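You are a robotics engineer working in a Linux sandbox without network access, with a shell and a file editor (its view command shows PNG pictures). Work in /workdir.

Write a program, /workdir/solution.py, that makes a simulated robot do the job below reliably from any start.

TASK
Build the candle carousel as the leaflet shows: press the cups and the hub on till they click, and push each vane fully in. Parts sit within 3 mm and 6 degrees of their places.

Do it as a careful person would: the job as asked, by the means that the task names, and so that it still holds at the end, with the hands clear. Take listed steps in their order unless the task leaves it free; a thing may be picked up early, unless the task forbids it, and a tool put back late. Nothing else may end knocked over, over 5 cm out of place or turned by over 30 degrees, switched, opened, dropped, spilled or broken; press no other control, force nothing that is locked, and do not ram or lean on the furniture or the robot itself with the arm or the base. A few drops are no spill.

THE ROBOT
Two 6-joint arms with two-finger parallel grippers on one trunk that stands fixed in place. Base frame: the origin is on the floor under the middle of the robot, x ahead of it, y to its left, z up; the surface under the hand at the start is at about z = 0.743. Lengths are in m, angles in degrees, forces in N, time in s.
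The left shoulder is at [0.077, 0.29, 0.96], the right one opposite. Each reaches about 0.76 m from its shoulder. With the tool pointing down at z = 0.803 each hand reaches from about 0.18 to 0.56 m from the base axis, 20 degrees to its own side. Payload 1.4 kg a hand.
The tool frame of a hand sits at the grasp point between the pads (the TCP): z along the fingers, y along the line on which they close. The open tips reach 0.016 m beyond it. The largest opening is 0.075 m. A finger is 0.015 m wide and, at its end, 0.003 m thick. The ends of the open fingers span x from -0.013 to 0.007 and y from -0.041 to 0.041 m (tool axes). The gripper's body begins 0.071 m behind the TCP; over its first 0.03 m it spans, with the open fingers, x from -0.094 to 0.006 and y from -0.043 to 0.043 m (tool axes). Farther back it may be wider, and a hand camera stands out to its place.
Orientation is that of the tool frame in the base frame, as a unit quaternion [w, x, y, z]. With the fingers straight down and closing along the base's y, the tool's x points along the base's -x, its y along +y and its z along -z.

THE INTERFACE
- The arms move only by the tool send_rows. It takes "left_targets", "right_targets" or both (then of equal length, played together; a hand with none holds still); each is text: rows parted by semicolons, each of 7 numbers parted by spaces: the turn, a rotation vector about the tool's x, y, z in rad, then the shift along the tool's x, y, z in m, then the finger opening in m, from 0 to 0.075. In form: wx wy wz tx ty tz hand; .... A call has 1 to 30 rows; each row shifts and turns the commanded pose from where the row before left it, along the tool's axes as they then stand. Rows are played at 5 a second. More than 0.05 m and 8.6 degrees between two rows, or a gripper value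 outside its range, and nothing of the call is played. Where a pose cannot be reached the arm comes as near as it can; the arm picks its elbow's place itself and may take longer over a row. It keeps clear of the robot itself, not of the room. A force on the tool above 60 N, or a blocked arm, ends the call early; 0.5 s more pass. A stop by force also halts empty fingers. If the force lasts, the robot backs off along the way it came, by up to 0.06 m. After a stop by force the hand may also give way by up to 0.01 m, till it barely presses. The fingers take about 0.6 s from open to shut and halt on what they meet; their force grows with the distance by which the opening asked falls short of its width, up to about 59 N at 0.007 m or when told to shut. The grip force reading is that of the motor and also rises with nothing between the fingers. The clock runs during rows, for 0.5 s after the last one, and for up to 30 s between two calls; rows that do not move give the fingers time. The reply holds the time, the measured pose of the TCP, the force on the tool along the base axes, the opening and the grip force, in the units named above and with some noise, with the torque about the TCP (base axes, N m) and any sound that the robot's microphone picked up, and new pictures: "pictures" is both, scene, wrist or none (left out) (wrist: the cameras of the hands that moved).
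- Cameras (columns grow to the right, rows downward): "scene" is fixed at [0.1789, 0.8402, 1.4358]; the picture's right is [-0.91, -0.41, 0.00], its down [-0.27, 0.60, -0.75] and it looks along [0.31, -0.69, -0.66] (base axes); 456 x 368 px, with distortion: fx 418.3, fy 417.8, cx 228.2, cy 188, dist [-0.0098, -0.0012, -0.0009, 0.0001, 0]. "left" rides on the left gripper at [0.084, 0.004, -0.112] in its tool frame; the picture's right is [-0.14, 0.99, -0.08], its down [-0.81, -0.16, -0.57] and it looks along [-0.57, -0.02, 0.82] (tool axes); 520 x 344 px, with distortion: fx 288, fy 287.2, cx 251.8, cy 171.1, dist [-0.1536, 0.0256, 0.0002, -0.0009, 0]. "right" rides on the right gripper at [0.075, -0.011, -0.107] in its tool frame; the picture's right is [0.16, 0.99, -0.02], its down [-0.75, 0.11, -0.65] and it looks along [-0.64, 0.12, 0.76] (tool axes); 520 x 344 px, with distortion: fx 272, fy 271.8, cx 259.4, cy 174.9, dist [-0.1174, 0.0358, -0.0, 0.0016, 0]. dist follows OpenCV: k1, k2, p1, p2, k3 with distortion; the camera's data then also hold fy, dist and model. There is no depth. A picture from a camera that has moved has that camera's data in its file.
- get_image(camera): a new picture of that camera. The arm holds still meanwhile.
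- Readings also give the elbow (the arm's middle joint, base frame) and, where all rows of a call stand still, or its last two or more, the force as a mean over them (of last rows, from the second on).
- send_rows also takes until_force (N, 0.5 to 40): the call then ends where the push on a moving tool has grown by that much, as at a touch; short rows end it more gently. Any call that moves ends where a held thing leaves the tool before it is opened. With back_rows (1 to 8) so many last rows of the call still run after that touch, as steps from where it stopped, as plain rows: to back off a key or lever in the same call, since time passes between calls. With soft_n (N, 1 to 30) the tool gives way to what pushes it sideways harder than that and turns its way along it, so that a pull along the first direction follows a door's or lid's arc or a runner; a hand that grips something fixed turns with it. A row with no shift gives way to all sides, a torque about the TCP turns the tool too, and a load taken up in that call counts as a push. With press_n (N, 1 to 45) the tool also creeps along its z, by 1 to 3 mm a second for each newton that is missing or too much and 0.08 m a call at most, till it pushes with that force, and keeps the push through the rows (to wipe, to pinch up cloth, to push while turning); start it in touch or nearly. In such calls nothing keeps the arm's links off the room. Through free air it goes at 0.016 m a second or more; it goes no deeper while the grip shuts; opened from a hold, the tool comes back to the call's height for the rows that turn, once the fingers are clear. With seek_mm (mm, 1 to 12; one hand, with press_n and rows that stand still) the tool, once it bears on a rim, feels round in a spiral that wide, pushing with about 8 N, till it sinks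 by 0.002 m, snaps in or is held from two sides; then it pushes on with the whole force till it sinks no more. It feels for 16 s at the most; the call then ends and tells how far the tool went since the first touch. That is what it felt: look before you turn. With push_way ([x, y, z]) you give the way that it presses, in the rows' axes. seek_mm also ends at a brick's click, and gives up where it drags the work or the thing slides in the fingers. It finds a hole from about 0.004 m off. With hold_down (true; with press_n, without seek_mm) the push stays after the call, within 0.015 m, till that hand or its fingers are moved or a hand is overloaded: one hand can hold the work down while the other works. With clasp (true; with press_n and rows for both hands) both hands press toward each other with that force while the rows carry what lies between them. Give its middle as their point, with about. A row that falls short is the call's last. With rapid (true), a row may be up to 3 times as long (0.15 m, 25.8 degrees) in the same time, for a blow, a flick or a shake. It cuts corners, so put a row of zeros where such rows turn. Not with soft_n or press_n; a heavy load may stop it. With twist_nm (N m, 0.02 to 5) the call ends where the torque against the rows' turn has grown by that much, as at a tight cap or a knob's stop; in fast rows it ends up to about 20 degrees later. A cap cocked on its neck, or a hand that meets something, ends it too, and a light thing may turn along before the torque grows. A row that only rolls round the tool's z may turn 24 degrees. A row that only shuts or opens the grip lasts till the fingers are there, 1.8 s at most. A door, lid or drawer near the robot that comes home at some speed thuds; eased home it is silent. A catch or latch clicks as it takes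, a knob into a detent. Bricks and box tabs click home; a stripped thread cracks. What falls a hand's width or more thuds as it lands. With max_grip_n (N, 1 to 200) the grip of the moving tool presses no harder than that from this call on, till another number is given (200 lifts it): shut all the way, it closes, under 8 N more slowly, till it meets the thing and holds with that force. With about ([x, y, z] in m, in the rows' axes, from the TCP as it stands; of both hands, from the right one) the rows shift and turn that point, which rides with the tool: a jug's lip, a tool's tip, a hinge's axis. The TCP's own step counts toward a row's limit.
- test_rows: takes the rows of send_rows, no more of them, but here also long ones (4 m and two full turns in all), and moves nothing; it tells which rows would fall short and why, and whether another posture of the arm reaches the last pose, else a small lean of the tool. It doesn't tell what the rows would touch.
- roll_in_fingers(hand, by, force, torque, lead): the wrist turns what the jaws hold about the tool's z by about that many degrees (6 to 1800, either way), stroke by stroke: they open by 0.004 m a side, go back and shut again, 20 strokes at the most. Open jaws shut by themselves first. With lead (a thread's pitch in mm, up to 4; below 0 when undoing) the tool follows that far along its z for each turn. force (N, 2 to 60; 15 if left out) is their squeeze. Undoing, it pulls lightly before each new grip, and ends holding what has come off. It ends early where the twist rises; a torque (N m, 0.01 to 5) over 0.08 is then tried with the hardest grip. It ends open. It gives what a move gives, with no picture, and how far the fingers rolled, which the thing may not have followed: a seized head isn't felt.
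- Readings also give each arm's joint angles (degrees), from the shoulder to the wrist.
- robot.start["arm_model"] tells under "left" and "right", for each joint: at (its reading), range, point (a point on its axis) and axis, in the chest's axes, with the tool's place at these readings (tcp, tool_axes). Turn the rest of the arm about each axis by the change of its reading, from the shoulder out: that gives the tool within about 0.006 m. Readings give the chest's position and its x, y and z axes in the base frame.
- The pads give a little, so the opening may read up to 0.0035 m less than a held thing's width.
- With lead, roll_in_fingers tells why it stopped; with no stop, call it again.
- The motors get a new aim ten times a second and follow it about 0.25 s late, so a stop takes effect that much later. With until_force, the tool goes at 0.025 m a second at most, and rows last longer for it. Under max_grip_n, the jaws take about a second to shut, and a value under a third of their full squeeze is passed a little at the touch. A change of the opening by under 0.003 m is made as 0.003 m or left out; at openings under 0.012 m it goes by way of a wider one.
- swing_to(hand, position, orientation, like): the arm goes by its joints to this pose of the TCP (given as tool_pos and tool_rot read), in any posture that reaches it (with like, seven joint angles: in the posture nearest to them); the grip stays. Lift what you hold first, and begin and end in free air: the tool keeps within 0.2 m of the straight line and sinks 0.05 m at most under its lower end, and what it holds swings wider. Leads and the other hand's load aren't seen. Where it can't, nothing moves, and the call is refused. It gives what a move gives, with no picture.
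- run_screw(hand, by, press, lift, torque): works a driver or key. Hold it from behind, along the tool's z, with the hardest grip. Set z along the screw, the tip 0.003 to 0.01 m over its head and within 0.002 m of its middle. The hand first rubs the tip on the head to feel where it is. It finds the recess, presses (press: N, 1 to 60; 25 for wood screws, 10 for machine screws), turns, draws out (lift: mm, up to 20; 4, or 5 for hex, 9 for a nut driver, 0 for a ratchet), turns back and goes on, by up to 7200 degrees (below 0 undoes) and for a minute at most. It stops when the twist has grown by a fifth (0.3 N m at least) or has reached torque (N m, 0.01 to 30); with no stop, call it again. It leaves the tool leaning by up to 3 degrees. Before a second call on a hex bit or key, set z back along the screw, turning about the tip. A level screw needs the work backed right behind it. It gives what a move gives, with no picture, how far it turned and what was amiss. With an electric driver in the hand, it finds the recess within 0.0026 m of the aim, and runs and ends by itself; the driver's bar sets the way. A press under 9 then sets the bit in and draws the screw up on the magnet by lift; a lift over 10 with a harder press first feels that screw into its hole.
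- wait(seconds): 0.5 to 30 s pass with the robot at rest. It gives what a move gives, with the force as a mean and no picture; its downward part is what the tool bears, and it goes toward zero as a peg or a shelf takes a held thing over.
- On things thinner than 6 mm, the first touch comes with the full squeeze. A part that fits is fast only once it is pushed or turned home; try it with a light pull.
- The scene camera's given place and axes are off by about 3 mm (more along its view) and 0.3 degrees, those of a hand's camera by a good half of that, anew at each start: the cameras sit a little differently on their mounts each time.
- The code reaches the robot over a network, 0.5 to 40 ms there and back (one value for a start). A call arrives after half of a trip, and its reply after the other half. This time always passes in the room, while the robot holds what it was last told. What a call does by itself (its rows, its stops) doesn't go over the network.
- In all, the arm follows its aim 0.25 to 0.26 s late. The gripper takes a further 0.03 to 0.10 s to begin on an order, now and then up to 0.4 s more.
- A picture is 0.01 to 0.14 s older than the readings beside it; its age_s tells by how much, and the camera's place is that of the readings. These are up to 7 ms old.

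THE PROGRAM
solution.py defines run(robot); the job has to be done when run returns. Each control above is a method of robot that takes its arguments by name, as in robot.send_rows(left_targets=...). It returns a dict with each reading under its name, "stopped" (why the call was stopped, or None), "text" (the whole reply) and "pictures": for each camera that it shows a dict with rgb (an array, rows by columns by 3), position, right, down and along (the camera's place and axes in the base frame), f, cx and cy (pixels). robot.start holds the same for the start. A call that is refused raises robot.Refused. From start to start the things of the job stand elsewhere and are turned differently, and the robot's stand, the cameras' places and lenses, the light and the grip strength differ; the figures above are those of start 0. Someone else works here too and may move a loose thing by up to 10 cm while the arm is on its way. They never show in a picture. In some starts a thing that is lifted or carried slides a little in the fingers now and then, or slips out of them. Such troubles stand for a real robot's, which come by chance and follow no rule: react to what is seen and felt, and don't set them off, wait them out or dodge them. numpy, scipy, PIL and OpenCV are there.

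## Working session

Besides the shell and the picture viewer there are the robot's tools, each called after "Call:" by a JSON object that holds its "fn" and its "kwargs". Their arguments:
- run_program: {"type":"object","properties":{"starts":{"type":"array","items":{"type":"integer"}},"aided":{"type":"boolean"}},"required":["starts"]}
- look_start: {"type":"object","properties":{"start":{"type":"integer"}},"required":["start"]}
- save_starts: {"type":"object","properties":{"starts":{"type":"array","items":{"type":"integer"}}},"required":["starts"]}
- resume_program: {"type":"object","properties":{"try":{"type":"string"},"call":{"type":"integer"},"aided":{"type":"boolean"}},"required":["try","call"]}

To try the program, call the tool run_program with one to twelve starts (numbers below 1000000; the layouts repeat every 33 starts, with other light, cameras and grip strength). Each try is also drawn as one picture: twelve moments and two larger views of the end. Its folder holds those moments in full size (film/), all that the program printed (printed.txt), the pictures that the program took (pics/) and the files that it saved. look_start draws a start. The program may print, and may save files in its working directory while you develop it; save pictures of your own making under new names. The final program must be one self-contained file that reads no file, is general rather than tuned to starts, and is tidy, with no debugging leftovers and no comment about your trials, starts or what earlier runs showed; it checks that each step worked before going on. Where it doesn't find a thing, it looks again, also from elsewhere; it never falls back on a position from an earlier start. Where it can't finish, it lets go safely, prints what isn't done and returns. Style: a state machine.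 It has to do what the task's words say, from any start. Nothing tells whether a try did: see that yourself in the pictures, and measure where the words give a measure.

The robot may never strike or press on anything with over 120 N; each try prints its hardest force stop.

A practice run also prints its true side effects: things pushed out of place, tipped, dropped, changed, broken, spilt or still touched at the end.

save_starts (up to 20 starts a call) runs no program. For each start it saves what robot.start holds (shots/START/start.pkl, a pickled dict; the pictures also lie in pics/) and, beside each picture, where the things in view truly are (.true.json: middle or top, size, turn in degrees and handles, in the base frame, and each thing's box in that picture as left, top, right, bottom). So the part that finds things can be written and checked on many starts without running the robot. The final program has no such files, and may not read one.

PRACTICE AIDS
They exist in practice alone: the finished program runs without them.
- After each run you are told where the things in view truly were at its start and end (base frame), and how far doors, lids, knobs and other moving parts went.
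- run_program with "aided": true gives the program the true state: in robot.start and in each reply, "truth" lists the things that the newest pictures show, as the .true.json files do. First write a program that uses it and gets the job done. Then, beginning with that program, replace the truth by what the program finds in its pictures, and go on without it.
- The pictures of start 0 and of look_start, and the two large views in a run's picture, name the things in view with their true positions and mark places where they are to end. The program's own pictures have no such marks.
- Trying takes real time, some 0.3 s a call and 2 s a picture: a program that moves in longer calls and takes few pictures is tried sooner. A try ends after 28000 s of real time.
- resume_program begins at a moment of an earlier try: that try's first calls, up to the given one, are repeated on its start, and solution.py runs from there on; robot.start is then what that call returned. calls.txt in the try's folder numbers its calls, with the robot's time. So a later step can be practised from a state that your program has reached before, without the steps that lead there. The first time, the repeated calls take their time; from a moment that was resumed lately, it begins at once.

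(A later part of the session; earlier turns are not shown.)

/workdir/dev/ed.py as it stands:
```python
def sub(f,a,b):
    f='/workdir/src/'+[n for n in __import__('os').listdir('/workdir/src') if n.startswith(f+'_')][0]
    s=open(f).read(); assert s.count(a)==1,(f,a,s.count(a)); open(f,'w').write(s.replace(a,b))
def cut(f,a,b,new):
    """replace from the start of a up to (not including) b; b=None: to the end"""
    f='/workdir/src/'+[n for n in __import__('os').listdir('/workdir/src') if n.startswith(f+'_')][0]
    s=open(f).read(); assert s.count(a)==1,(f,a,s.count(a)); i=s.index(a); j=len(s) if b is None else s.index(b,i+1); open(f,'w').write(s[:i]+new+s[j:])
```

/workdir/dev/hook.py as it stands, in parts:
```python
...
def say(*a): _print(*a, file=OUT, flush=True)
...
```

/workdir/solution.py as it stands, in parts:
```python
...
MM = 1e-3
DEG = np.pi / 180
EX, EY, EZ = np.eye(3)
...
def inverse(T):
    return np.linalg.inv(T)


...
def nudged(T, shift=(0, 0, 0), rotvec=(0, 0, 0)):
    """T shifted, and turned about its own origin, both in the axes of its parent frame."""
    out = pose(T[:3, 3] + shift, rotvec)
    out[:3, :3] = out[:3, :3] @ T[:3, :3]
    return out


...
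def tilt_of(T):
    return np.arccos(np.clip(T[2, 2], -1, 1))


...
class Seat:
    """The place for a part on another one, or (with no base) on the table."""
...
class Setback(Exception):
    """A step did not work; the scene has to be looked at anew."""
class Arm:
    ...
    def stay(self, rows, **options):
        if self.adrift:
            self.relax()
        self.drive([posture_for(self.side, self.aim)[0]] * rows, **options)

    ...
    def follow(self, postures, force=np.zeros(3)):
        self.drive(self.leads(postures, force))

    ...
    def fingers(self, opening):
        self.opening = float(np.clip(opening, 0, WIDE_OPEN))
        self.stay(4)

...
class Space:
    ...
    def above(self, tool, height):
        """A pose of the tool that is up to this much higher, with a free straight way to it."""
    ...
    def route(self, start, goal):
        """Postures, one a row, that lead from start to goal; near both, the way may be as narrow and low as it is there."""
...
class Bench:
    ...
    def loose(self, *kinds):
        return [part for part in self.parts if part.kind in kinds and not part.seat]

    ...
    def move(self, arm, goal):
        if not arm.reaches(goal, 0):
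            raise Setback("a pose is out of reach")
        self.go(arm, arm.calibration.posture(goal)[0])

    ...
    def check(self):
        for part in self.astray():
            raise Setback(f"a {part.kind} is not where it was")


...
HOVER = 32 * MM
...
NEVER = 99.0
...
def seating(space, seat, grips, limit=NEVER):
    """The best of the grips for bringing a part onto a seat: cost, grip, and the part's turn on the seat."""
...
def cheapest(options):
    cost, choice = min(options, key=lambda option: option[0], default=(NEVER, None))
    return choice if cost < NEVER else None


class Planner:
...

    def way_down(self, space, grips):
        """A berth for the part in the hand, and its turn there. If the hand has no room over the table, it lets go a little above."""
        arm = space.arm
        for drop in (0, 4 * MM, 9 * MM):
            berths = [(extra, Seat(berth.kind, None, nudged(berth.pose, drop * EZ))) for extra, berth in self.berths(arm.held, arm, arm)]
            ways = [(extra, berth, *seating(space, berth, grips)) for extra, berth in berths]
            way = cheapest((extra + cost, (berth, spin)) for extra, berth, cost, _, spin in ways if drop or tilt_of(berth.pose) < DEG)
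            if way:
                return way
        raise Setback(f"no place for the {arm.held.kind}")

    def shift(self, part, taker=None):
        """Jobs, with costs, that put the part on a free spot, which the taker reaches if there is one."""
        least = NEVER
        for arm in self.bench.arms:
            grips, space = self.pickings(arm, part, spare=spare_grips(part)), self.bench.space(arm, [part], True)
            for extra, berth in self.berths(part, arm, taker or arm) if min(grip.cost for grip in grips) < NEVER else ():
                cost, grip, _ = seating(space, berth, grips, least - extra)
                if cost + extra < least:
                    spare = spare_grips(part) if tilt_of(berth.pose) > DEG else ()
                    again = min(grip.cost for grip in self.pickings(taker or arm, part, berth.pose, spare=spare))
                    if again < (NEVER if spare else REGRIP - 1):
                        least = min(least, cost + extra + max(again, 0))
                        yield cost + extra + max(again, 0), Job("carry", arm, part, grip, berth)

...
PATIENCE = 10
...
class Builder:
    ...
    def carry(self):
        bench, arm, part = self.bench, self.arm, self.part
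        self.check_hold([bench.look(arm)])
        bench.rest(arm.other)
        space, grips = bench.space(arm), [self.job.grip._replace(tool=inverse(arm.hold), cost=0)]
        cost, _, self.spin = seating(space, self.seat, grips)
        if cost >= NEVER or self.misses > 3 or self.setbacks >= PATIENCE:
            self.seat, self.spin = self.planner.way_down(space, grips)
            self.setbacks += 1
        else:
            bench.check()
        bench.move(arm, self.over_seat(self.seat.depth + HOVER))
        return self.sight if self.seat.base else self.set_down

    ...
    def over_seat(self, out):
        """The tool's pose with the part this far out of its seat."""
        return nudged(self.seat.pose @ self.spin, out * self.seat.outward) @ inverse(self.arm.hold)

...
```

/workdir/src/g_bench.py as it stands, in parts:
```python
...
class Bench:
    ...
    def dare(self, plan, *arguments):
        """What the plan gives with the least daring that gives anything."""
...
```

```bash
cd /workdir/dev && cat > _e.py <<'EOF'
from ed import *
cut('h','    def way_down(self, space, grips):','    def shift(self','''    def way_down(self, arm, grips):
        """A berth for the part in the hand, and its turn there. If the hand has no room over the table, it lets go a little above."""
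        space = self.bench.space(arm)
        for drop in (0, 4 * MM, 9 * MM):
            berths = [(extra, Seat(berth.kind, None, nudged(berth.pose, drop * EZ))) for extra, berth in self.berths(arm.held, arm, arm)]
            ways = [(extra, berth, *seating(space, berth, grips)) for extra, berth in berths]
            way = cheapest((extra + cost, (berth, spin)) for extra, berth, cost, _, spin in ways if drop or tilt_of(berth.pose) < DEG)
            if way:
                return way
        return None

''')
cut('i','        space, grips = bench.space(arm), [self.job.grip._replace','        bench.move(arm, self.over_seat(self.seat.depth + HOVER))','''        grips = [self.job.grip._replace(tool=inverse(arm.hold), cost=0)]
        cost, _, self.spin = seating(bench.space(arm), self.seat, grips)
        if cost >= NEVER or self.misses > 3 or self.setbacks >= PATIENCE:
            way = bench.dare(self.planner.way_down, arm, grips)
            if not way:
                raise Setback(f"no place for the {part.kind}")
            self.seat, self.spin = way
            self.setbacks += 1
        else:
            bench.check()
''')
EOF
python _e.py; cat > x10.py <<'EOF'


# dev only: open the fingers in mid carry, to practise the recovery of fallen parts
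import os
_S = int(os.getcwd().split('start')[-1]) if 'start' in os.getcwd() else -1
DROPS = {120: ['cup', 'fir'], 121: ['candle', 'vane'], 123: ['cup', 'candle'], 126: ['fir', 'hub', 'vane']}.get(_S, [])
_rng = np.random.default_rng(_S + 7)
_go = Bench.go
def go(self, arm, posture):
    if arm.held and arm.held.kind in DROPS and sys._getframe(2).f_code.co_name == 'carry' and _rng.random() < (1 if arm.held.kind == 'hub' or len(self.loose(arm.held.kind)) < 2 else 0.5):
        DROPS.remove(arm.held.kind); arm.trim = np.zeros(6); way = self.space(arm).route(arm.posture, posture); n = int(len(way) * _rng.random()) + 1
        arm.follow(way[:n]); say('   FORCED DROP', arm.held.kind, arm.held.place * 1000)
        arm.fingers(arm.width + 0.02); arm.opening = 0.0; arm.stay(8); raise Setback('dropped for practice')
    return _go(self, arm, posture)
Bench.go = go
EOF
cd /workdir && cat src/*.py dev/hook.py dev/x10.py > solution.py && python -c "import ast;ast.parse(open('solution.py').read())" && cp -r src tmp/src_063
```

```text
(no output)
```

Call:
{"fn": "run_program", "kwargs": {"starts": [152,155,157,170,120,121,123,126], "aided": true}}

```text
start 152: the program ran to its end; ended at 3085 s after 2012 calls; force stops 2, the hardest at 67 N; side effects: none; picture: runs/063_start152/film.png
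truly, at the start (base frame, m): carousel foot middle [0.553, -0.076, 0.773], turned -85.0 degrees; carousel spindle middle [0.669, -0.313, 0.84], turned 6.0 degrees; little fir middle [0.394, -0.415, 0.767], turned 61.0 degrees; little fir middle [0.539, 0.475, 0.767], turned -159.0 degrees; little fir middle [0.535, -0.286, 0.767], turned 172.0 degrees; red candle middle [0.574, -0.417, 0.77], turned 115.0 degrees; red candle middle [0.35, -0.38, 0.77], turned 67.0 degrees; red candle middle [0.363, 0.061, 0.77], turned 166.0 degrees; red candle middle [0.438, 0.375, 0.77], turned 141.0 degrees; fan vane middle [0.557, 0.268, 0.752], turned -94.0 degrees; fan vane middle [0.624, 0.263, 0.752], turned -94.0 degrees; fan vane middle [0.692, 0.258, 0.752], turned -94.0 degrees; fan vane middle [0.547, 0.131, 0.752], turned -94.0 degrees; fan vane middle [0.614, 0.126, 0.752], turned -94.0 degrees; fan vane middle [0.682, 0.121, 0.752], turned -94.0 degrees; candle cup middle [0.439, -0.287, 0.75], turned 150.0 degrees
truly, at the end (base frame, m): carousel foot middle [0.421, -0.129, 0.773], turned -78.0 degrees; carousel spindle middle [0.421, -0.129, 0.864], turned -81.0 degrees; little fir middle [0.378, -0.136, 0.801], turned 146.0 degrees; little fir middle [0.449, -0.162, 0.801], turned 17.0 degrees; little fir middle [0.437, -0.088, 0.801], turned 53.0 degrees; red candle middle [0.471, -0.053, 0.803], turned 157.0 degrees; red candle middle [0.498, -0.178, 0.803], turned 92.0 degrees; red candle middle [0.372, -0.205, 0.803], turned 136.0 degrees; red candle middle [0.345, -0.08, 0.803], turned 80.0 degrees; fan vane middle [0.449, -0.191, 0.965], turned -66.0 degrees; fan vane middle [0.381, -0.183, 0.965], turned -126.0 degrees; fan vane middle [0.353,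 -0.121, 0.965], turned 174.0 degrees; fan vane middle [0.465, -0.07, 0.964], turned 53.0 degrees; fan vane middle [0.394, -0.067, 0.965], turned 114.0 degrees; fan vane middle [0.493, -0.137, 0.965], turned -6.0 degrees; candle cup middle [0.345, -0.08, 0.768], turned -168.0 degrees
A cup is fitted.
A cup is fitted.
Setback in 'press': stopped in row 3 (right hand): the force on the tool passed its limit at 60 N (the readings are from after the stop); the commanded pose is now the measured one
The cup did not go home; trying again.
A cup is fitted.
Setback in 'press': stopped in row 3 (right hand): the force on the tool passed its limit at 67 N (the readings are from after the stop); the commanded pose is now the measured one
The cup did not go home; trying again.
A cup is fitted.
A candle is fitted.
A candle is fitted.
A candle is fitted.
A candle is fitted.
A spindle is fitted.
A fir is fitted.
A fir is fitted.
A fir is fitted.
A hub is fitted.
A vane is fitted.
A vane is fitted.
A vane is fitted.
A vane is fitted.
A vane is fitted.
Setback in 'review': a vane is not where it was
A vane is fitted.
Not done: a vane is not fully home, a vane is not fully home.

start 155: the program ran to its end; ended at 2371 s after 1673 calls; force stops 1, the hardest at 60 N; side effects: none; picture: runs/063_start155/film.png
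truly, at the start (base frame, m): carousel foot middle [0.549, 0.023, 0.777], turned -88.0 degrees; carousel spindle middle [0.629, -0.233, 0.843], turned -159.0 degrees; little fir middle [0.453, 0.531, 0.771], turned -173.0 degrees; little fir middle [0.355, -0.147, 0.771], turned 169.0 degrees; little fir middle [0.418, 0.415, 0.771], turned 157.0 degrees; red candle middle [0.737, 0.007, 0.774], turned -28.0 degrees; red candle middle [0.457, -0.151, 0.774], turned 21.0 degrees; red candle middle [0.356, -0.219, 0.774], turned 82.0 degrees; red candle middle [0.402, 0.563, 0.774], turned 90.0 degrees; fan vane middle [0.545, 0.37, 0.756], turned -82.0 degrees; fan vane middle [0.603, 0.378, 0.756], turned -82.0 degrees; fan vane middle [0.661, 0.386, 0.756], turned -82.0 degrees; fan vane middle [0.562, 0.243, 0.756], turned -82.0 degrees; fan vane middle [0.62, 0.251, 0.756], turned -82.0 degrees; fan vane middle [0.678, 0.258, 0.756], turned -82.0 degrees; candle cup middle [0.335, 0.043, 0.754], turned 174.0 degrees
truly, at the end (base frame, m): carousel foot middle [0.424, -0.024, 0.777], turned -133.0 degrees; carousel spindle middle [0.424, -0.024, 0.867], turned -2.0 degrees; little fir middle [0.422, -0.067, 0.804], turned -111.0 degrees; little fir middle [0.462, -0.003, 0.804], turned -107.0 degrees; little fir middle [0.387, -0.001, 0.804], turned 163.0 degrees; red candle middle [0.333, -0.027, 0.806], turned 18.0 degrees; red candle middle [0.427, -0.114, 0.806], turned 24.0 degrees; red candle middle [0.514, -0.02, 0.806], turned 101.0 degrees; red candle middle [0.42, 0.067, 0.806], turned 30.0 degrees; fan vane middle [0.405, 0.04, 0.968], turned 106.0 degrees; fan vane middle [0.359, -0.008, 0.968], turned 166.0 degrees; fan vane middle [0.378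, -0.072, 0.968], turned -134.0 degrees; fan vane middle [0.489, -0.039, 0.968], turned -14.0 degrees; fan vane middle [0.443, -0.088, 0.968], turned -74.0 degrees; fan vane middle [0.47, 0.025, 0.968], turned 46.0 degrees; candle cup middle [0.427, -0.114, 0.772], turned 151.0 degrees
Setback in 'release': right hand out of reach, approached as far as the arm can
Setback in 'press': stopped in row 10 (right hand): the force on the tool passed its limit at 60 N (the readings are from after the stop); the commanded pose is now the measured one
The cup did not go home; trying again.
A cup is fitted.
A cup is fitted.
A cup is fitted.
A cup is fitted.
A candle is fitted.
A candle is fitted.
A candle is fitted.
A candle is fitted.
The spindle did not go home; trying again.
The spindle did not go home; trying again.
A spindle is fitted.
A fir is fitted.
A fir is fitted.
A fir is fitted.
A hub is fitted.
A vane is fitted.
A vane is fitted.
A vane is fitted.
A vane is fitted.
A vane is fitted.
A vane is fitted.
The carousel is built.

start 157: the program ran to its end; ended at 2431 s after 1688 calls; force stops 0; side effects: none; picture: runs/063_start157/film.png
truly, at the start (base frame, m): carousel foot middle [0.628, -0.062, 0.775], turned -94.0 degrees; carousel spindle middle [0.654, -0.325, 0.836], turned 109.0 degrees; little fir middle [0.424, 0.224, 0.769], turned -72.0 degrees; little fir middle [0.516, -0.336, 0.769], turned -61.0 degrees; little fir middle [0.496, 0.144, 0.769], turned -87.0 degrees; red candle middle [0.482, 0.3, 0.772], turned -16.0 degrees; red candle middle [0.637, -0.214, 0.772], turned -23.0 degrees; red candle middle [0.36, -0.177, 0.772], turned 59.0 degrees; red candle middle [0.381, -0.493, 0.772], turned -126.0 degrees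; fan vane middle [0.579, 0.297, 0.757], turned -96.0 degrees; fan vane middle [0.64, 0.291, 0.757], turned -96.0 degrees; fan vane middle [0.701, 0.284, 0.757], turned -96.0 degrees; fan vane middle [0.565, 0.172, 0.757], turned -96.0 degrees; fan vane middle [0.627, 0.166, 0.757], turned -96.0 degrees; fan vane middle [0.688, 0.159, 0.757], turned -96.0 degrees; candle cup middle [0.403, -0.294, 0.753], turned -23.0 degrees
truly, at the end (base frame, m): carousel foot middle [0.448, -0.071, 0.775], turned -58.0 degrees; carousel spindle middle [0.449, -0.072, 0.859], turned 65.0 degrees; little fir middle [0.445, -0.032, 0.8], turned -140.0 degrees; little fir middle [0.416, -0.095, 0.8], turned -175.0 degrees; little fir middle [0.485, -0.088, 0.8], turned 97.0 degrees; red candle middle [0.367, -0.052, 0.802], turned -56.0 degrees; red candle middle [0.53, -0.091, 0.802], turned -21.0 degrees; red candle middle [0.468, 0.01, 0.802], turned 90.0 degrees; red candle middle [0.429, -0.153, 0.802], turned -78.0 degrees; fan vane middle [0.437, -0.133, 0.952], turned -101.0 degrees; fan vane middle [0.39, -0.092, 0.952], turned -161.0 degrees; fan vane middle [0.402, -0.031, 0.952], turned 139.0 degrees; fan vane middle [0.46, -0.011, 0.952], turned 79.0 degrees; fan vane middle [0.507, -0.051, 0.952], turned 19.0 degrees; fan vane middle [0.496, -0.112, 0.952], turned -41.0 degrees; candle cup middle [0.366, -0.052, 0.77], turned 25.0 degrees
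A cup is fitted.
The cup did not go home; trying again.
A cup is fitted.
A cup is fitted.
A cup is fitted.
A candle is fitted.
A candle is fitted.
A candle is fitted.
A candle is fitted.
A spindle is fitted.
A fir is fitted.
A fir is fitted.
A fir is fitted.
A hub is fitted.
A vane is fitted.
A vane is fitted.
A vane is fitted.
A vane is fitted.
A vane is fitted.
A vane is fitted.
The carousel is built.

start 170: the program ran to its end; ended at 3541 s after 2323 calls; force stops 0; side effects: none; picture: runs/063_start170/film.png
truly, at the start (base frame, m): carousel foot middle [0.666, 0.022, 0.774], turned 25.0 degrees; carousel spindle middle [0.661, -0.25, 0.835], turned -92.0 degrees; little fir middle [0.421, -0.122, 0.768], turned 179.0 degrees; little fir middle [0.596, 0.214, 0.768], turned -48.0 degrees; little fir middle [0.458, -0.05, 0.768], turned -172.0 degrees; red candle middle [0.36, 0.4, 0.771], turned 131.0 degrees; red candle middle [0.465, 0.594, 0.771], turned -156.0 degrees; red candle middle [0.364, 0.486, 0.771], turned 127.0 degrees; red candle middle [0.5, -0.296, 0.771], turned 120.0 degrees; fan vane middle [0.588, 0.471, 0.756], turned -103.0 degrees; fan vane middle [0.648, 0.457, 0.756], turned -103.0 degrees; fan vane middle [0.707, 0.443, 0.756], turned -103.0 degrees; fan vane middle [0.558, 0.343, 0.756], turned -103.0 degrees; fan vane middle [0.617, 0.329, 0.756], turned -103.0 degrees; fan vane middle [0.677, 0.315, 0.756], turned -103.0 degrees; candle cup middle [0.39, 0.145, 0.753], turned -165.0 degrees
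truly, at the end (base frame, m): carousel foot middle [0.463, 0.09, 0.774], turned -9.0 degrees; carousel spindle middle [0.661, -0.25, 0.835], turned -92.0 degrees; little fir middle [0.421, -0.122, 0.768], turned 179.0 degrees; little fir middle [0.596, 0.214, 0.768], turned -48.0 degrees; little fir middle [0.458, -0.05, 0.768], turned -172.0 degrees; red candle middle [0.36, 0.4, 0.771], turned 131.0 degrees; red candle middle [0.465, 0.594, 0.771], turned -156.0 degrees; red candle middle [0.364, 0.486, 0.771], turned 127.0 degrees; red candle middle [0.5, -0.296, 0.771], turned 120.0 degrees; fan vane middle [0.588, 0.471, 0.756], turned -103.0 degrees; fan vane middle [0.648, 0.457, 0.756], turned -103.0 degrees; fan vane middle [0.707, 0.443, 0.756], turned -103.0 degrees; fan vane middle [0.558, 0.343, 0.756], turned -103.0 degrees; fan vane middle [0.617, 0.329, 0.756], turned -103.0 degrees; fan vane middle [0.677, 0.315, 0.756], turned -103.0 degrees; candle cup middle [0.395, 0.041, 0.769], turned -60.0 degrees
A cup is fitted.
A cup is fitted.
A cup is fitted.
Setback in 'align': the cup does not show over its seat
The cup did not go home; trying again.
Setback in 'align': right hand out of reach, approached as far as the arm can
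The cup did not go home; trying again.
Setback in 'align': right hand out of reach, approached as far as the arm can
Setback in 'align': the cup does not show over its seat
The cup did not go home; trying again.
Setback in 'back_out': right hand out of reach, approached as far as the arm can
The cup did not go home; trying again.
Setback in 'back_out': right hand out of reach, approached as far as the arm can
Setback in 'review': a cup is not where it was
The cup did not go home; trying again.
The cup did not go home; trying again.
The cup did not go home; trying again.
The cup did not go home; trying again.
The cup did not go home; trying again.
The cup did not go home; trying again.
The cup did not go home; trying again.
The cup did not go home; trying again.
The cup did not go home; trying again.
The cup did not go home; trying again.
The cup did not go home; trying again.
The cup did not go home; trying again.
Not done: 1 x cup not fitted, 4 x candle not fitted, 1 x spindle not fitted, 3 x fir not fitted, 1 x hub not fitted, 6 x vane not fitted.

start 120: the program ran to its end; ended at 2460 s after 1671 calls; force stops 0; side effects: none; picture: runs/063_start120/film.png
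truly, at the start (base frame, m): carousel foot middle [0.42, 0.016, 0.783], turned -90.0 degrees; carousel spindle middle [0.593, -0.227, 0.845], turned 44.0 degrees; little fir middle [0.259, 0.009, 0.777], turned -123.0 degrees; little fir middle [0.361, 0.526, 0.777], turned -62.0 degrees; little fir middle [0.3, 0.331, 0.777], turned 108.0 degrees; red candle middle [0.319, 0.405, 0.78], turned 12.0 degrees; red candle middle [0.637, 0.1, 0.78], turned 26.0 degrees; red candle middle [0.286, 0.102, 0.78], turned -2.0 degrees; red candle middle [0.354, -0.157, 0.78], turned -169.0 degrees; fan vane middle [0.421, 0.38, 0.764], turned -82.0 degrees; fan vane middle [0.485, 0.389, 0.764], turned -82.0 degrees; fan vane middle [0.549, 0.398, 0.764], turned -82.0 degrees; fan vane middle [0.44, 0.246, 0.764], turned -82.0 degrees; fan vane middle [0.504, 0.255, 0.764], turned -82.0 degrees; fan vane middle [0.568, 0.264, 0.764], turned -82.0 degrees; candle cup middle [0.406, -0.186, 0.761], turned 175.0 degrees
truly, at the end (base frame, m): carousel foot middle [0.418, -0.044, 0.783], turned -96.0 degrees; carousel spindle middle [0.418, -0.044, 0.868], turned 9.0 degrees; little fir middle [0.45, -0.019, 0.808], turned 140.0 degrees; little fir middle [0.424, -0.085, 0.808], turned 16.0 degrees; little fir middle [0.38, -0.029, 0.808], turned 9.0 degrees; red candle middle [0.364, 0.023, 0.811], turned -71.0 degrees; red candle middle [0.485, 0.01, 0.81], turned 4.0 degrees; red candle middle [0.472, -0.111, 0.81], turned -38.0 degrees; red candle middle [0.352, -0.098, 0.81], turned -158.0 degrees; fan vane middle [0.365, -0.078, 0.963], turned -148.0 degrees; fan vane middle [0.421, -0.107, 0.963], turned -88.0 degrees; fan vane middle [0.362, -0.015, 0.963],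 turned 152.0 degrees; fan vane middle [0.415, 0.019, 0.963], turned 92.0 degrees; fan vane middle [0.472, -0.01, 0.963], turned 32.0 degrees; fan vane middle [0.474, -0.073, 0.963], turned -28.0 degrees; candle cup middle [0.485, 0.01, 0.778], turned 73.0 degrees
Setback in 'carry': dropped for practice
A cup is fitted.
A cup is fitted.
A cup is fitted.
A cup is fitted.
A candle is fitted.
A candle is fitted.
A candle is fitted.
A candle is fitted.
A spindle is fitted.
Setback in 'carry': dropped for practice
A fir is fitted.
A fir is fitted.
A fir is fitted.
A hub is fitted.
A vane is fitted.
A vane is fitted.
A vane is fitted.
A vane is fitted.
A vane is fitted.
A vane is fitted.
The carousel is built.

start 121: the program ran to its end; ended at 2697 s after 1860 calls; force stops 1, the hardest at 60 N; side effects: none; picture: runs/063_start121/film.png
truly, at the start (base frame, m): carousel foot middle [0.463, 0.013, 0.777], turned -113.0 degrees; carousel spindle middle [0.569, -0.214, 0.841], turned -4.0 degrees; little fir middle [0.389, 0.589, 0.771], turned -143.0 degrees; little fir middle [0.401, -0.386, 0.771], turned 135.0 degrees; little fir middle [0.383, 0.424, 0.771], turned -124.0 degrees; red candle middle [0.294, 0.029, 0.774], turned 88.0 degrees; red candle middle [0.309, 0.366, 0.774], turned 180.0 degrees; red candle middle [0.602, -0.119, 0.774], turned -43.0 degrees; red candle middle [0.388, -0.322, 0.774], turned -70.0 degrees; fan vane middle [0.507, 0.451, 0.757], turned -108.0 degrees; fan vane middle [0.57, 0.431, 0.757], turned -108.0 degrees; fan vane middle [0.632, 0.41, 0.757], turned -108.0 degrees; fan vane middle [0.465, 0.323, 0.757], turned -108.0 degrees; fan vane middle [0.527, 0.303, 0.757], turned -108.0 degrees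; fan vane middle [0.589, 0.282, 0.757], turned -108.0 degrees; candle cup middle [0.345, -0.122, 0.754], turned -153.0 degrees
truly, at the end (base frame, m): carousel foot middle [0.44, -0.018, 0.777], turned -157.0 degrees; carousel spindle middle [0.44, -0.018, 0.864], turned -84.0 degrees; little fir middle [0.464, -0.052, 0.803], turned -31.0 degrees; little fir middle [0.398, -0.022, 0.803], turned 156.0 degrees; little fir middle [0.457, 0.02, 0.803], turned 76.0 degrees; red candle middle [0.522, -0.05, 0.805], turned 53.0 degrees; red candle middle [0.407, -0.1, 0.805], turned 84.0 degrees; red candle middle [0.358, 0.014, 0.805], turned -162.0 degrees; red candle middle [0.472, 0.064, 0.805], turned -29.0 degrees; fan vane middle [0.398, -0.067, 0.962], turned -130.0 degrees; fan vane middle [0.376, -0.006, 0.962], turned 170.0 degrees; fan vane middle [0.462, -0.079, 0.962], turned -70.0 degrees; fan vane middle [0.482, 0.032, 0.962], turned 50.0 degrees; fan vane middle [0.418, 0.043, 0.962], turned 110.0 degrees; fan vane middle [0.504, -0.03, 0.962], turned -11.0 degrees; candle cup middle [0.472, 0.064, 0.772], turned 96.0 degrees
Setback in 'press': stopped in row 1 (left hand): the force on the tool passed its limit at 60 N (the readings are from after the stop); the commanded pose is now the measured one
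The cup did not go home; trying again.
A cup is fitted.
A cup is fitted.
A cup is fitted.
Setback in 'approach': a cup is not where it was
A cup is fitted.
A candle is fitted.
Setback in 'carry': dropped for practice
A candle is fitted.
A candle is fitted.
A candle is fitted.
A spindle is fitted.
A fir is fitted.
A fir is fitted.
A fir is fitted.
A hub is fitted.
Setback in 'carry': dropped for practice
A vane is fitted.
A vane is fitted.
A vane is fitted.
A vane is fitted.
Setback in 'lift': stopped in row 5 (left hand): the held thing left the tool; the commanded pose is now the measured one
A vane is fitted.
Setback in 'carry': stopped in row 1 (right hand): the held thing left the tool; the commanded pose is now the measured one
A vane is fitted.
The carousel is built.

start 123: the program ran to its end; ended at 1610 s after 1004 calls; force stops 0; side effects: candle cup on the floor; picture: runs/063_start123/film.png
truly, at the start (base frame, m): carousel foot middle [0.468, 0.055, 0.785], turned -106.0 degrees; carousel spindle middle [0.555, -0.146, 0.849], turned -175.0 degrees; little fir middle [0.637, -0.092, 0.779], turned -94.0 degrees; little fir middle [0.293, 0.491, 0.779], turned 111.0 degrees; little fir middle [0.447, -0.366, 0.779], turned -131.0 degrees; red candle middle [0.38, -0.071, 0.782], turned 35.0 degrees; red candle middle [0.531, 0.537, 0.782], turned 18.0 degrees; red candle middle [0.367, 0.32, 0.782], turned 6.0 degrees; fan vane middle [0.466, 0.388, 0.765], turned -80.0 degrees; fan vane middle [0.527, 0.399, 0.765], turned -80.0 degrees; fan vane middle [0.588, 0.41, 0.765], turned -80.0 degrees; fan vane middle [0.489, 0.259, 0.765], turned -80.0 degrees; fan vane middle [0.55, 0.27, 0.765], turned -80.0 degrees;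 fan vane middle [0.611, 0.281, 0.765], turned -80.0 degrees; candle cup middle [0.321, 0.076, 0.762], turned -140.0 degrees; candle cup middle [0.359, -0.298, 0.762], turned -55.0 degrees
truly, at the end (base frame, m): carousel foot middle [0.536, -0.077, 0.813], turned -78.0 degrees; carousel spindle middle [0.485, -0.271, 0.849], turned 169.0 degrees; little fir middle [0.293, 0.491, 0.779], turned 111.0 degrees; little fir middle [0.447, -0.366, 0.779], turned -131.0 degrees; red candle middle [0.609, 0.186, 0.782], turned -6.0 degrees; red candle middle [0.389, 0.497, 0.782], turned 114.0 degrees; red candle middle [0.531, 0.537, 0.782], turned 18.0 degrees; red candle middle [0.367, 0.32, 0.782], turned 6.0 degrees; fan vane middle [0.466, 0.388, 0.765], turned -80.0 degrees; fan vane middle [0.527, 0.399, 0.765], turned -80.0 degrees; fan vane middle [0.588, 0.41, 0.765], turned -80.0 degrees; fan vane middle [0.489, 0.259, 0.765], turned -80.0 degrees; fan vane middle [0.55, 0.27, 0.765], turned -80.0 degrees; fan vane middle [0.611, 0.281, 0.765], turned -80.0 degrees; candle cup middle [0.492, -0.153, 0.798], turned -125.0 degrees; candle cup middle [0.466, -0.031, 0.784], turned -14.0 degrees
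Setback in 'carry': dropped for practice
Setback in 'approach': a cup is not where it was
Setback in 'carry': dropped for practice
A cup is fitted.
The cup did not go home; trying again.
The cup did not go home; trying again.
A cup is fitted.
A cup is fitted.
Setback in 'grasp': the fingers closed to 21 mm, which does not suit the cup
Setback in 'approach': a cup is not where it was
Setback in 'approach': a cup is not where it was
Setback in 'sight': a foot is not where it was
The cup did not go home; trying again.
A cup is fitted.
Not done: 4 x candle not fitted, 1 x spindle not fitted, 3 x fir not fitted, 1 x hub not fitted, 6 x vane not fitted.

start 126: the program ran to its end; ended at 2016 s after 1359 calls; force stops 0; side effects: none; picture: runs/063_start126/film.png
truly, at the start (base frame, m): carousel foot middle [0.531, 0.126, 0.768], turned -90.0 degrees; carousel spindle middle [0.637, -0.147, 0.83], turned 92.0 degrees; little fir middle [0.45, -0.056, 0.762], turned 137.0 degrees; little fir middle [0.441, -0.159, 0.762], turned 82.0 degrees; little fir middle [0.329, 0.15, 0.762], turned 50.0 degrees; red candle middle [0.379, -0.15, 0.765], turned -79.0 degrees; red candle middle [0.476, -0.378, 0.765], turned 12.0 degrees; red candle middle [0.399, 0.537, 0.765], turned -78.0 degrees; red candle middle [0.424, 0.436, 0.765], turned -52.0 degrees; fan vane middle [0.498, 0.476, 0.748], turned -84.0 degrees; fan vane middle [0.556, 0.482, 0.748], turned -84.0 degrees; fan vane middle [0.614, 0.488, 0.748], turned -84.0 degrees; fan vane middle [0.511, 0.356, 0.748], turned -84.0 degrees; fan vane middle [0.569, 0.362, 0.748], turned -84.0 degrees; fan vane middle [0.627, 0.368, 0.748], turned -84.0 degrees; candle cup middle [0.372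, 0.064, 0.745], turned 16.0 degrees
truly, at the end (base frame, m): carousel foot middle [0.425, 0.078, 0.768], turned 32.0 degrees; carousel spindle middle [0.425, 0.078, 0.853], turned 174.0 degrees; little fir middle [0.459, 0.054, 0.793], turned -140.0 degrees; little fir middle [0.388, 0.062, 0.793], turned 110.0 degrees; little fir middle [0.43, 0.119, 0.793], turned 2.0 degrees; red candle middle [0.406, -0.005, 0.795], turned -60.0 degrees; red candle middle [0.341, 0.098, 0.795], turned 78.0 degrees; red candle middle [0.509, 0.059, 0.795], turned -135.0 degrees; red candle middle [0.445, 0.162, 0.795], turned -80.0 degrees; fan vane middle [0.498, 0.476, 0.748], turned -84.0 degrees; fan vane middle [0.556, 0.482, 0.748], turned -84.0 degrees; fan vane middle [0.615, 0.488, 0.748], turned -84.0 degrees; fan vane middle [0.511, 0.356, 0.748], turned -84.0 degrees; fan vane middle [0.569, 0.362, 0.748], turned -84.0 degrees; fan vane middle [0.627, 0.368, 0.748], turned -84.0 degrees; candle cup middle [0.341, 0.098, 0.763], turned 121.0 degrees
A cup is fitted.
A cup is fitted.
A cup is fitted.
A cup is fitted.
A candle is fitted.
A candle is fitted.
A candle is fitted.
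A candle is fitted.
The spindle did not go home; trying again.
A spindle is fitted.
A fir is fitted.
A fir is fitted.
Setback in 'carry': dropped for practice
A fir is fitted.
Setback in 'carry': dropped for practice
Not done: 1 x hub not fitted, 6 x vane not fitted.
```

```bash
cd /workdir; grep -n "" runs/063_start170/dev.txt | grep -v "      fit" | sed -n 1,260p | cut -c1-200
```

```text
1:  survey t102 c88 parts 20
2:choose t102 c88 JOB carry left cup [435.8  55.4 737.7] -> [460.  430.  740.2] pitch 0 cost 0.0
6:  approach t136 c100 miss [ 0.7 -0.4 -0.2]
7:  grasp t140 c102 width 20.8 of 21.2
8:  lift t143 c104 
13:  carry t148 c107 hold [-0.3  0.6 -4.8] [-0.   0.2 -0.2]
18:  set_down t152 c111 
19:  release t155 c113 
20:      turn cup -0.0
22:  review t162 c118 
23:choose t162 c118 JOB carry right cup [388.6 145.7 738.9] -> [ 510.  -130.   740.2] pitch 29 cost 0.0
27:  approach t183 c133 miss [ 0.6 -0.   0.3]
28:  grasp t186 c134 width 21.3 of 21.2
29:  lift t189 c136 
34:  carry t194 c139 hold [-0.7  0.3 -1.4] [ 0.6  4.9 -0.3]
39:  set_down t197 c143 
40:  release t201 c145 
41:      turn cup -0.0
43:  review t209 c150 
44:choose t209 c150 JOB carry right cup [470.2  14.4 739.2] -> [ 530.  -220.   740.2] pitch 29 cost 0.0
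48:  approach t222 c161 miss [-0.8 -0.   0.2]
49:  grasp t224 c162 width 20.8 of 21.2
50:  lift t227 c164 
55:  carry t231 c167 hold [0.5 0.  0.4] [-0.7 -0.3  0.2]
60:  set_down t236 c172 
61:  release t239 c174 
62:      turn cup -0.0
64:  review t248 c179 
65:choose t248 c179 JOB slide left foot [664.2  23.1 740.2] -> [450.   90.  740.2] turn 37 pitch 52 cost 0.2
69:  approach t267 c192 miss [-1.2 -0.3 -0.2]
70:  grasp t270 c193 width 5.3 of 5.0
71:  slide t281 c198 
72:  release t284 c200 
73:      turn foot -4.0
75:  review t294 c205 
76:choose t294 c205 JOB carry left cup [458.5 429.2 738.8] -> [433.9 172.1 755.9] pitch 0 cost 0.0
80:  approach t311 c216 miss [-0.2 -0.1 -0.5]
81:  grasp t315 c218 width 20.8 of 21.2
82:  lift t318 c220 
87:  carry t322 c223 hold [-1.   0.5 -1. ] [ 0.1  0.  -0.2]
93:  sight t329 c228 rel [ 0.4  1.5 38.1] [ 0.  -0.1 -0.3]
95:    seen rel [-1.4 -0.5 20.4] [-0.1 -0.  -0.2]
97:    seen rel [ 0.2 -0.9 11.5] [-0.1 -0.1 -0.3]
98:  align t338 c242 rel [ 0.1 -0.5  9. ] [-0.  -0.1 -0.1]
99:    sway 2.4 rel [0.1 0.  5.8] [ 0.  -0.3 -0.1]
100:  insert t343 c246 rel [-0.5 -0.4  6.1] [ 0.4 -0.4 -0.2]
101:  lower t345 c247 rel [0.3 0.1 5.5] [ 0.4 -0.4 -0.2]
102:      push 5 0.0 left 5.7 [-3.4  1.2  4.8]
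103:      push 5 0.1 left 5.4 [-2.1 -0.1  2.8]
104:      push 5 0.0 left 5.4 [-0.4  1.2  4.1]
105:      push 12 0.0 left 2.4 [ 0.8 -0.4  8.5]
106:   !! 358.0 {'heard': 'snap'}
107:      push 12 0.3 left 0.9 [ 3.5 -1.  11.5]
108:      push 12 0.0 left 0.7 [ 1.2  1.3 10.9]
109:  press t361 c256 rel [ 0.2  0.  -0.1] [ 0.1 -0.  -0.2]
110:  release t364 c258 
112:    seen rel [ 1.2 -0.6 -3.9] [ 0.  -0.  -0.1]
113:## A cup is fitted.
114:  inspect t365 c260 
115:choose t365 c260 JOB carry right cup [ 446.1 -206.8  739.2] -> [369.8  71.3 757.3] pitch 0 cost 0.0
119:  approach t382 c272 miss [-0.2 -0.  -0.2]
120:  grasp t386 c274 width 21.5 of 21.2
121:  lift t389 c276 
126:  carry t395 c279 hold [-0.9  0.4  0.6] [ 0.   0.1 -0.1]
132:  sight t401 c284 rel [-0.   0.8 38.8] [-0.1  0.3 -0. ]
134:    seen rel [-2.5  0.5 17.5] [-0.3  0.4 -0. ]
136:    seen rel [ 0.2  1.2 15.1] [ 0.2  0.1 -0.1]
138:    seen rel [-0.9  0.   7.8] [0.1 0.1 0.2]
140:    seen rel [ 1.3  1.  13.6] [ 0.  -0.1  0.1]
141:  align t416 c312 rel [ 0.1 -0.8  9.5] [-0.1  0.   0.1]
142:    sway 2.9 rel [1.1 1.3 5.9] [ 0.2 -0.1  0.1]
143:  insert t422 c316 rel [0.1 0.  3.5] [ 0.5  0.7 -0. ]
144:  lower t423 c317 rel [0.1 0.1 3.4] [0.1 0.  0. ]
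145:      push 5 0.0 left 3.3 [0.8 1.  4.6]
146:      push 5 0.1 left 2.8 [-5.5 -5.8  4.4]
147:      push 5 0.0 left 2.9 [0.9 1.8 4.3]
148:   !! 431.9 {'heard': 'snap'}
149:      push 12 0.0 left -1.1 [0.5 0.7 8.9]
150:  press t434 c324 rel [-0.9  0.4 -1.5] [-0.3  0.5  0.1]
151:  release t437 c326 
153:    seen rel [-0.9  1.7 -3.8] [-0. -0. -0.]
154:## A cup is fitted.
155:  inspect t438 c328 
156:choose t438 c328 JOB carry right cup [ 510.2 -129.4  740.2] -> [469.3   7.6 757.6] pitch 0 cost 0.1
160:  approach t452 c339 miss [ 0.6 -0.2 -0.3]
161:  grasp t456 c341 width 21.5 of 21.2
162:  lift t459 c343 
167:  carry t465 c346 hold [ 0.1  0.5 -3.6] [-0.1  0.   0.1]
173:  sight t478 c352 rel [-1.8 -2.5 36.4] [-0.1  0.7  0.2]
175:    seen rel [-2.3 -1.3 17.8] [ 0.1  0.4 -0.1]
177:    seen rel [-0.1 -0.6 11.2] [-0.1  0.2  0.1]
178:  align t486 c366 rel [ 0.2 -0.3  9.5] [0.  0.1 0.1]
179:    sway 2.8 rel [ 0.8 -0.2  4.2] [ 0.2 -0.2  0.1]
180:  insert t492 c370 rel [ 0.8 -0.4  4.9] [0.  0.2 0.1]
181:  lower t493 c371 rel [-0.2 -0.   4.3] [0.1 0.2 0. ]
182:      push 5 0.0 left 4.7 [3.6 2.6 4.7]
183:      push 5 0.1 left 4.1 [-2.7 -2.6  4.5]
184:      push 5 0.0 left 4.5 [1.4 2.1 5.1]
185:   !! 508.1 {'heard': 'snap'}
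186:      push 12 0.0 left -0.0 [-1.2 -0.2  8.4]
187:  press t510 c379 rel [-1.2 -0.7 -0.7] [-0.2  0.4  0.1]
188:  release t514 c381 
190:    seen rel [ 0.2 -0.2  0.7] [-0.   0.  -0.1]
191:## A cup is fitted.
192:  inspect t514 c383 
193:choose t514 c383 JOB slide right foot [450.3  89.8 740.1] -> [450.3  89.8 740.1] turn -90 pitch 29 cost 0.0
197:  approach t529 c395 miss [-0.5 -0.8  0.4]
198:  grasp t531 c396 width 5.3 of 5.0
199:  slide t541 c399 
200:  release t545 c401 
201:      turn foot 89.5
203:  review t553 c406 
204:choose t553 c406 JOB slide right foot [449.9  89.5 740.3] -> [449.9  89.5 740.3] turn -90 pitch 29 cost 0.0
208:  approach t568 c420 miss [0.2 0.6 0.9]
209:  grasp t570 c421 width 5.3 of 5.0
210:  slide t580 c424 
211:  release t584 c426 
212:      turn foot 89.0
214:  review t592 c431 
215:choose t592 c431 JOB slide right foot [449.5  88.9 740.3] -> [449.5  88.9 740.3] turn -90 pitch 29 cost 0.0
219:  approach t606 c443 miss [ 0.6  0.1 -0. ]
220:  grasp t608 c444 width 5.3 of 5.0
221:  slide t618 c447 
222:  release t622 c449 
223:      turn foot 89.4
225:  review t630 c454 
226:choose t630 c454 JOB slide right foot [449.1  88.8 740.2] -> [449.1  88.8 740.2] turn -90 pitch 29 cost 0.0
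230:  approach t643 c465 miss [ 0.6  0.5 -0.7]
231:  grasp t646 c466 width 5.3 of 5.0
232:  slide t656 c469 
233:  release t659 c471 
234:      turn foot 89.4
236:  review t668 c476 
237:choose t668 c476 JOB slide right foot [448.5  88.9 740.4] -> [448.5  88.9 740.4] turn -90 pitch 29 cost 0.0
241:  approach t682 c488 miss [-0.5 -0.3  0.7]
242:  grasp t684 c489 width 5.3 of 5.0
243:  slide t694 c492 
244:  release t698 c494 
245:      turn foot 89.7
247:  review t706 c499 
248:choose t706 c499 JOB slide right foot [447.5  88.6 740.2] -> [447.5  88.6 740.2] turn -90 pitch 29 cost 0.0
252:  approach t721 c511 miss [-0.1 -0.7  0.4]
253:  grasp t723 c512 width 5.3 of 5.0
254:  slide t733 c515 
255:  release t737 c517 
256:      turn foot 89.8
258:  review t745 c522 
259:choose t745 c522 JOB slide right foot [447.9  88.7 740.5] -> [447.9  88.7 740.5] turn -90 pitch 29 cost 0.0
263:  approach t759 c533 miss [0.4 0.3 0.2]
264:  grasp t762 c534 width 5.3 of 5.0
265:  slide t772 c537 
266:  release t775 c539 
267:      turn foot 88.1
269:  review t784 c544 
270:choose t784 c544 JOB slide right foot [448.2  89.  740.5] -> [448.2  89.  740.5] turn -90 pitch 29 cost 0.0
274:  approach t797 c555 miss [0.1 0.7 0.2]
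275:  grasp t799 c556 width 5.3 of 5.0
276:  slide t810 c559 
277:  release t813 c561 
278:      turn foot 88.3
280:  review t821 c566 
281:choose t821 c566 JOB slide right foot [447.7  89.2 740.3] -> [447.7  89.2 740.3] turn -90 pitch 29 cost 0.0
285:  approach t836 c577 miss [-0.1  0.3 -0.2]
286:  grasp t838 c578 width 5.3 of 5.0
287:  slide t848 c581 
288:  release t852 c583 
289:      turn foot 89.6
291:  review t860 c588 
292:choose t860 c588 JOB slide right foot [448.1  89.9 740.5] -> [448.1  89.9 740.5] turn -90 pitch 29 cost 0.0
296:  approach t874 c600 miss [-0.9  0.5  0.4]
297:  grasp t876 c601 width 5.3 of 5.0
298:  slide t886 c604 
299:  release t890 c606 
300:      turn foot 88.6
302:  review t898 c611 
303:choose t898 c611 JOB slide right foot [448.7  90.4 740.5] -> [448.7  90.4 740.5] turn -90 pitch 30 cost 0.0
307:  approach t911 c622 miss [-0.   0.7 -0.4]
308:  grasp t913 c623 width 5.3 of 5.0
309:  slide t923 c626 
310:  release t927 c628 
311:      turn foot 87.5
313:  review t935 c633 
314:choose t935 c633 JOB slide right foot [448.4  91.  740.4] -> [448.4  91.  740.4] turn -90 pitch 30 cost 0.0
318:  approach t948 c644 miss [-0.8  0.   0.4]
319:  grasp t950 c645 width 5.3 of 5.0
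320:  slide t960 c648 
321:  release t964 c650 
322:      turn foot 87.4
324:  review t972 c655 
325:choose t972 c655 JOB slide right foot [449.1  91.7 740.5] -> [449.1  91.7 740.5] turn -90 pitch 30 cost 0.0
329:  approach t986 c666 miss [-0.5  0.8  0.1]
330:  grasp t988 c667 width 5.3 of 5.0
331:  slide t999 c672 
332:  release t1003 c674 
333:      turn foot 86.5
335:  review t1011 c679 
336:choose t1011 c679 JOB slide right foot [449.8  92.4 740.3] -> [449.8  92.4 740.3] turn -90 pitch 30 cost 0.0
340:  approach t1026 c692 miss [0.1 1.  0.5]
341:  grasp t1028 c693 width 5.3 of 5.0
342:  slide t1040 c698 
343:  release t1043 c700 
344:      turn foot 89.6
346:  review t1052 c705 
347:choose t1052 c705 JOB slide right foot [450.6  91.7 740.6] -> [450.6  91.7 740.6] turn -90 pitch 30 cost 0.0
351:  approach t1065 c716 miss [-0.9 -0.   0.2]
352:  grasp t1067 c717 width 5.3 of 5.0
353:  slide t1077 c720 
354:  release t1081 c722 
355:      turn foot 86.7
357:  review t1090 c727 
358:choose t1090 c727 JOB slide right foot [450.8  91.9 740.3] -> [450.8  91.9 740.3] turn -90 pitch 30 cost 0.0
362:  approach t1104 c738 miss [0.3 0.4 0.9]
363:  grasp t1106 c739 width 5.3 of 5.0
364:  slide t1118 c744 
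365:  release t1122 c746 
366:      turn foot 88.2
368:  review t1130 c751 
369:choose t1130 c751 JOB slide right foot [451.   92.9 740.4] -> [451.   92.9 740.4] turn -90 pitch 30 cost 0.0
373:  approach t1145 c763 miss [-1.   0.1 -0.4]
374:  grasp t1147 c764 width 5.3 of 5.0
375:  slide t1157 c767 
376:  release t1161 c769 
377:      turn foot 88.1
379:  review t1169 c774 
380:choose t1169 c774 JOB slide right foot [450.7  92.6 740.3] -> [450.7  92.6 740.3] turn -90 pitch 30 cost 0.0
384:  approach t1184 c786 miss [-0.1 -0.1  0.2]
385:  grasp t1186 c787 width 5.3 of 5.0
386:  slide t1196 c790 
387:  release t1200 c792 
388:      turn foot 87.5
390:  review t1208 c797 
391:choose t1208 c797 JOB slide right foot [451.2  93.9 740.1] -> [451.2  93.9 740.1] turn -90 pitch 29 cost 0.0
395:  approach t1223 c810 miss [-0.7  0.2 -0.2]
396:  grasp t1225 c811 width 5.3 of 5.0
397:  slide t1235 c814 
398:  release t1239 c816 
399:      turn foot 89.2
401:  review t1247 c821 
402:choose t1247 c821 JOB slide right foot [451.3  95.2 740.1] -> [451.3  95.2 740.1] turn -90 pitch 29 cost 0.0
406:  approach t1261 c832 miss [ 0.1  0.6 -0.1]
407:  grasp t1263 c833 width 5.3 of 5.0
408:  slide t1273 c836 
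409:  release t1277 c838 
410:      turn foot 87.6
412:  review t1285 c843 
413:choose t1285 c843 JOB slide right foot [451.   96.1 740.3] -> [451.   96.1 740.3] turn -90 pitch 29 cost 0.0
417:  approach t1299 c855 miss [-0.4  0.3  0.8]
418:  grasp t1302 c856 width 5.3 of 5.0
419:  slide t1312 c859 
420:  release t1315 c861 
421:      turn foot 88.3
423:  review t1324 c866 
424:choose t1324 c866 JOB slide right foot [451.7  97.7 740.2] -> [451.7  97.7 740.2] turn -90 pitch 29 cost 0.0
428:  approach t1340 c880 miss [0.6 0.4 0.1]
429:  grasp t1342 c881 width 5.3 of 5.0
430:  slide t1352 c884 
431:  release t1356 c886 
432:      turn foot 89.6
434:  review t1364 c891 
435:choose t1364 c891 JOB slide right foot [451.1  97.2 740.2] -> [451.1  97.2 740.2] turn -90 pitch 29 cost 0.0
```

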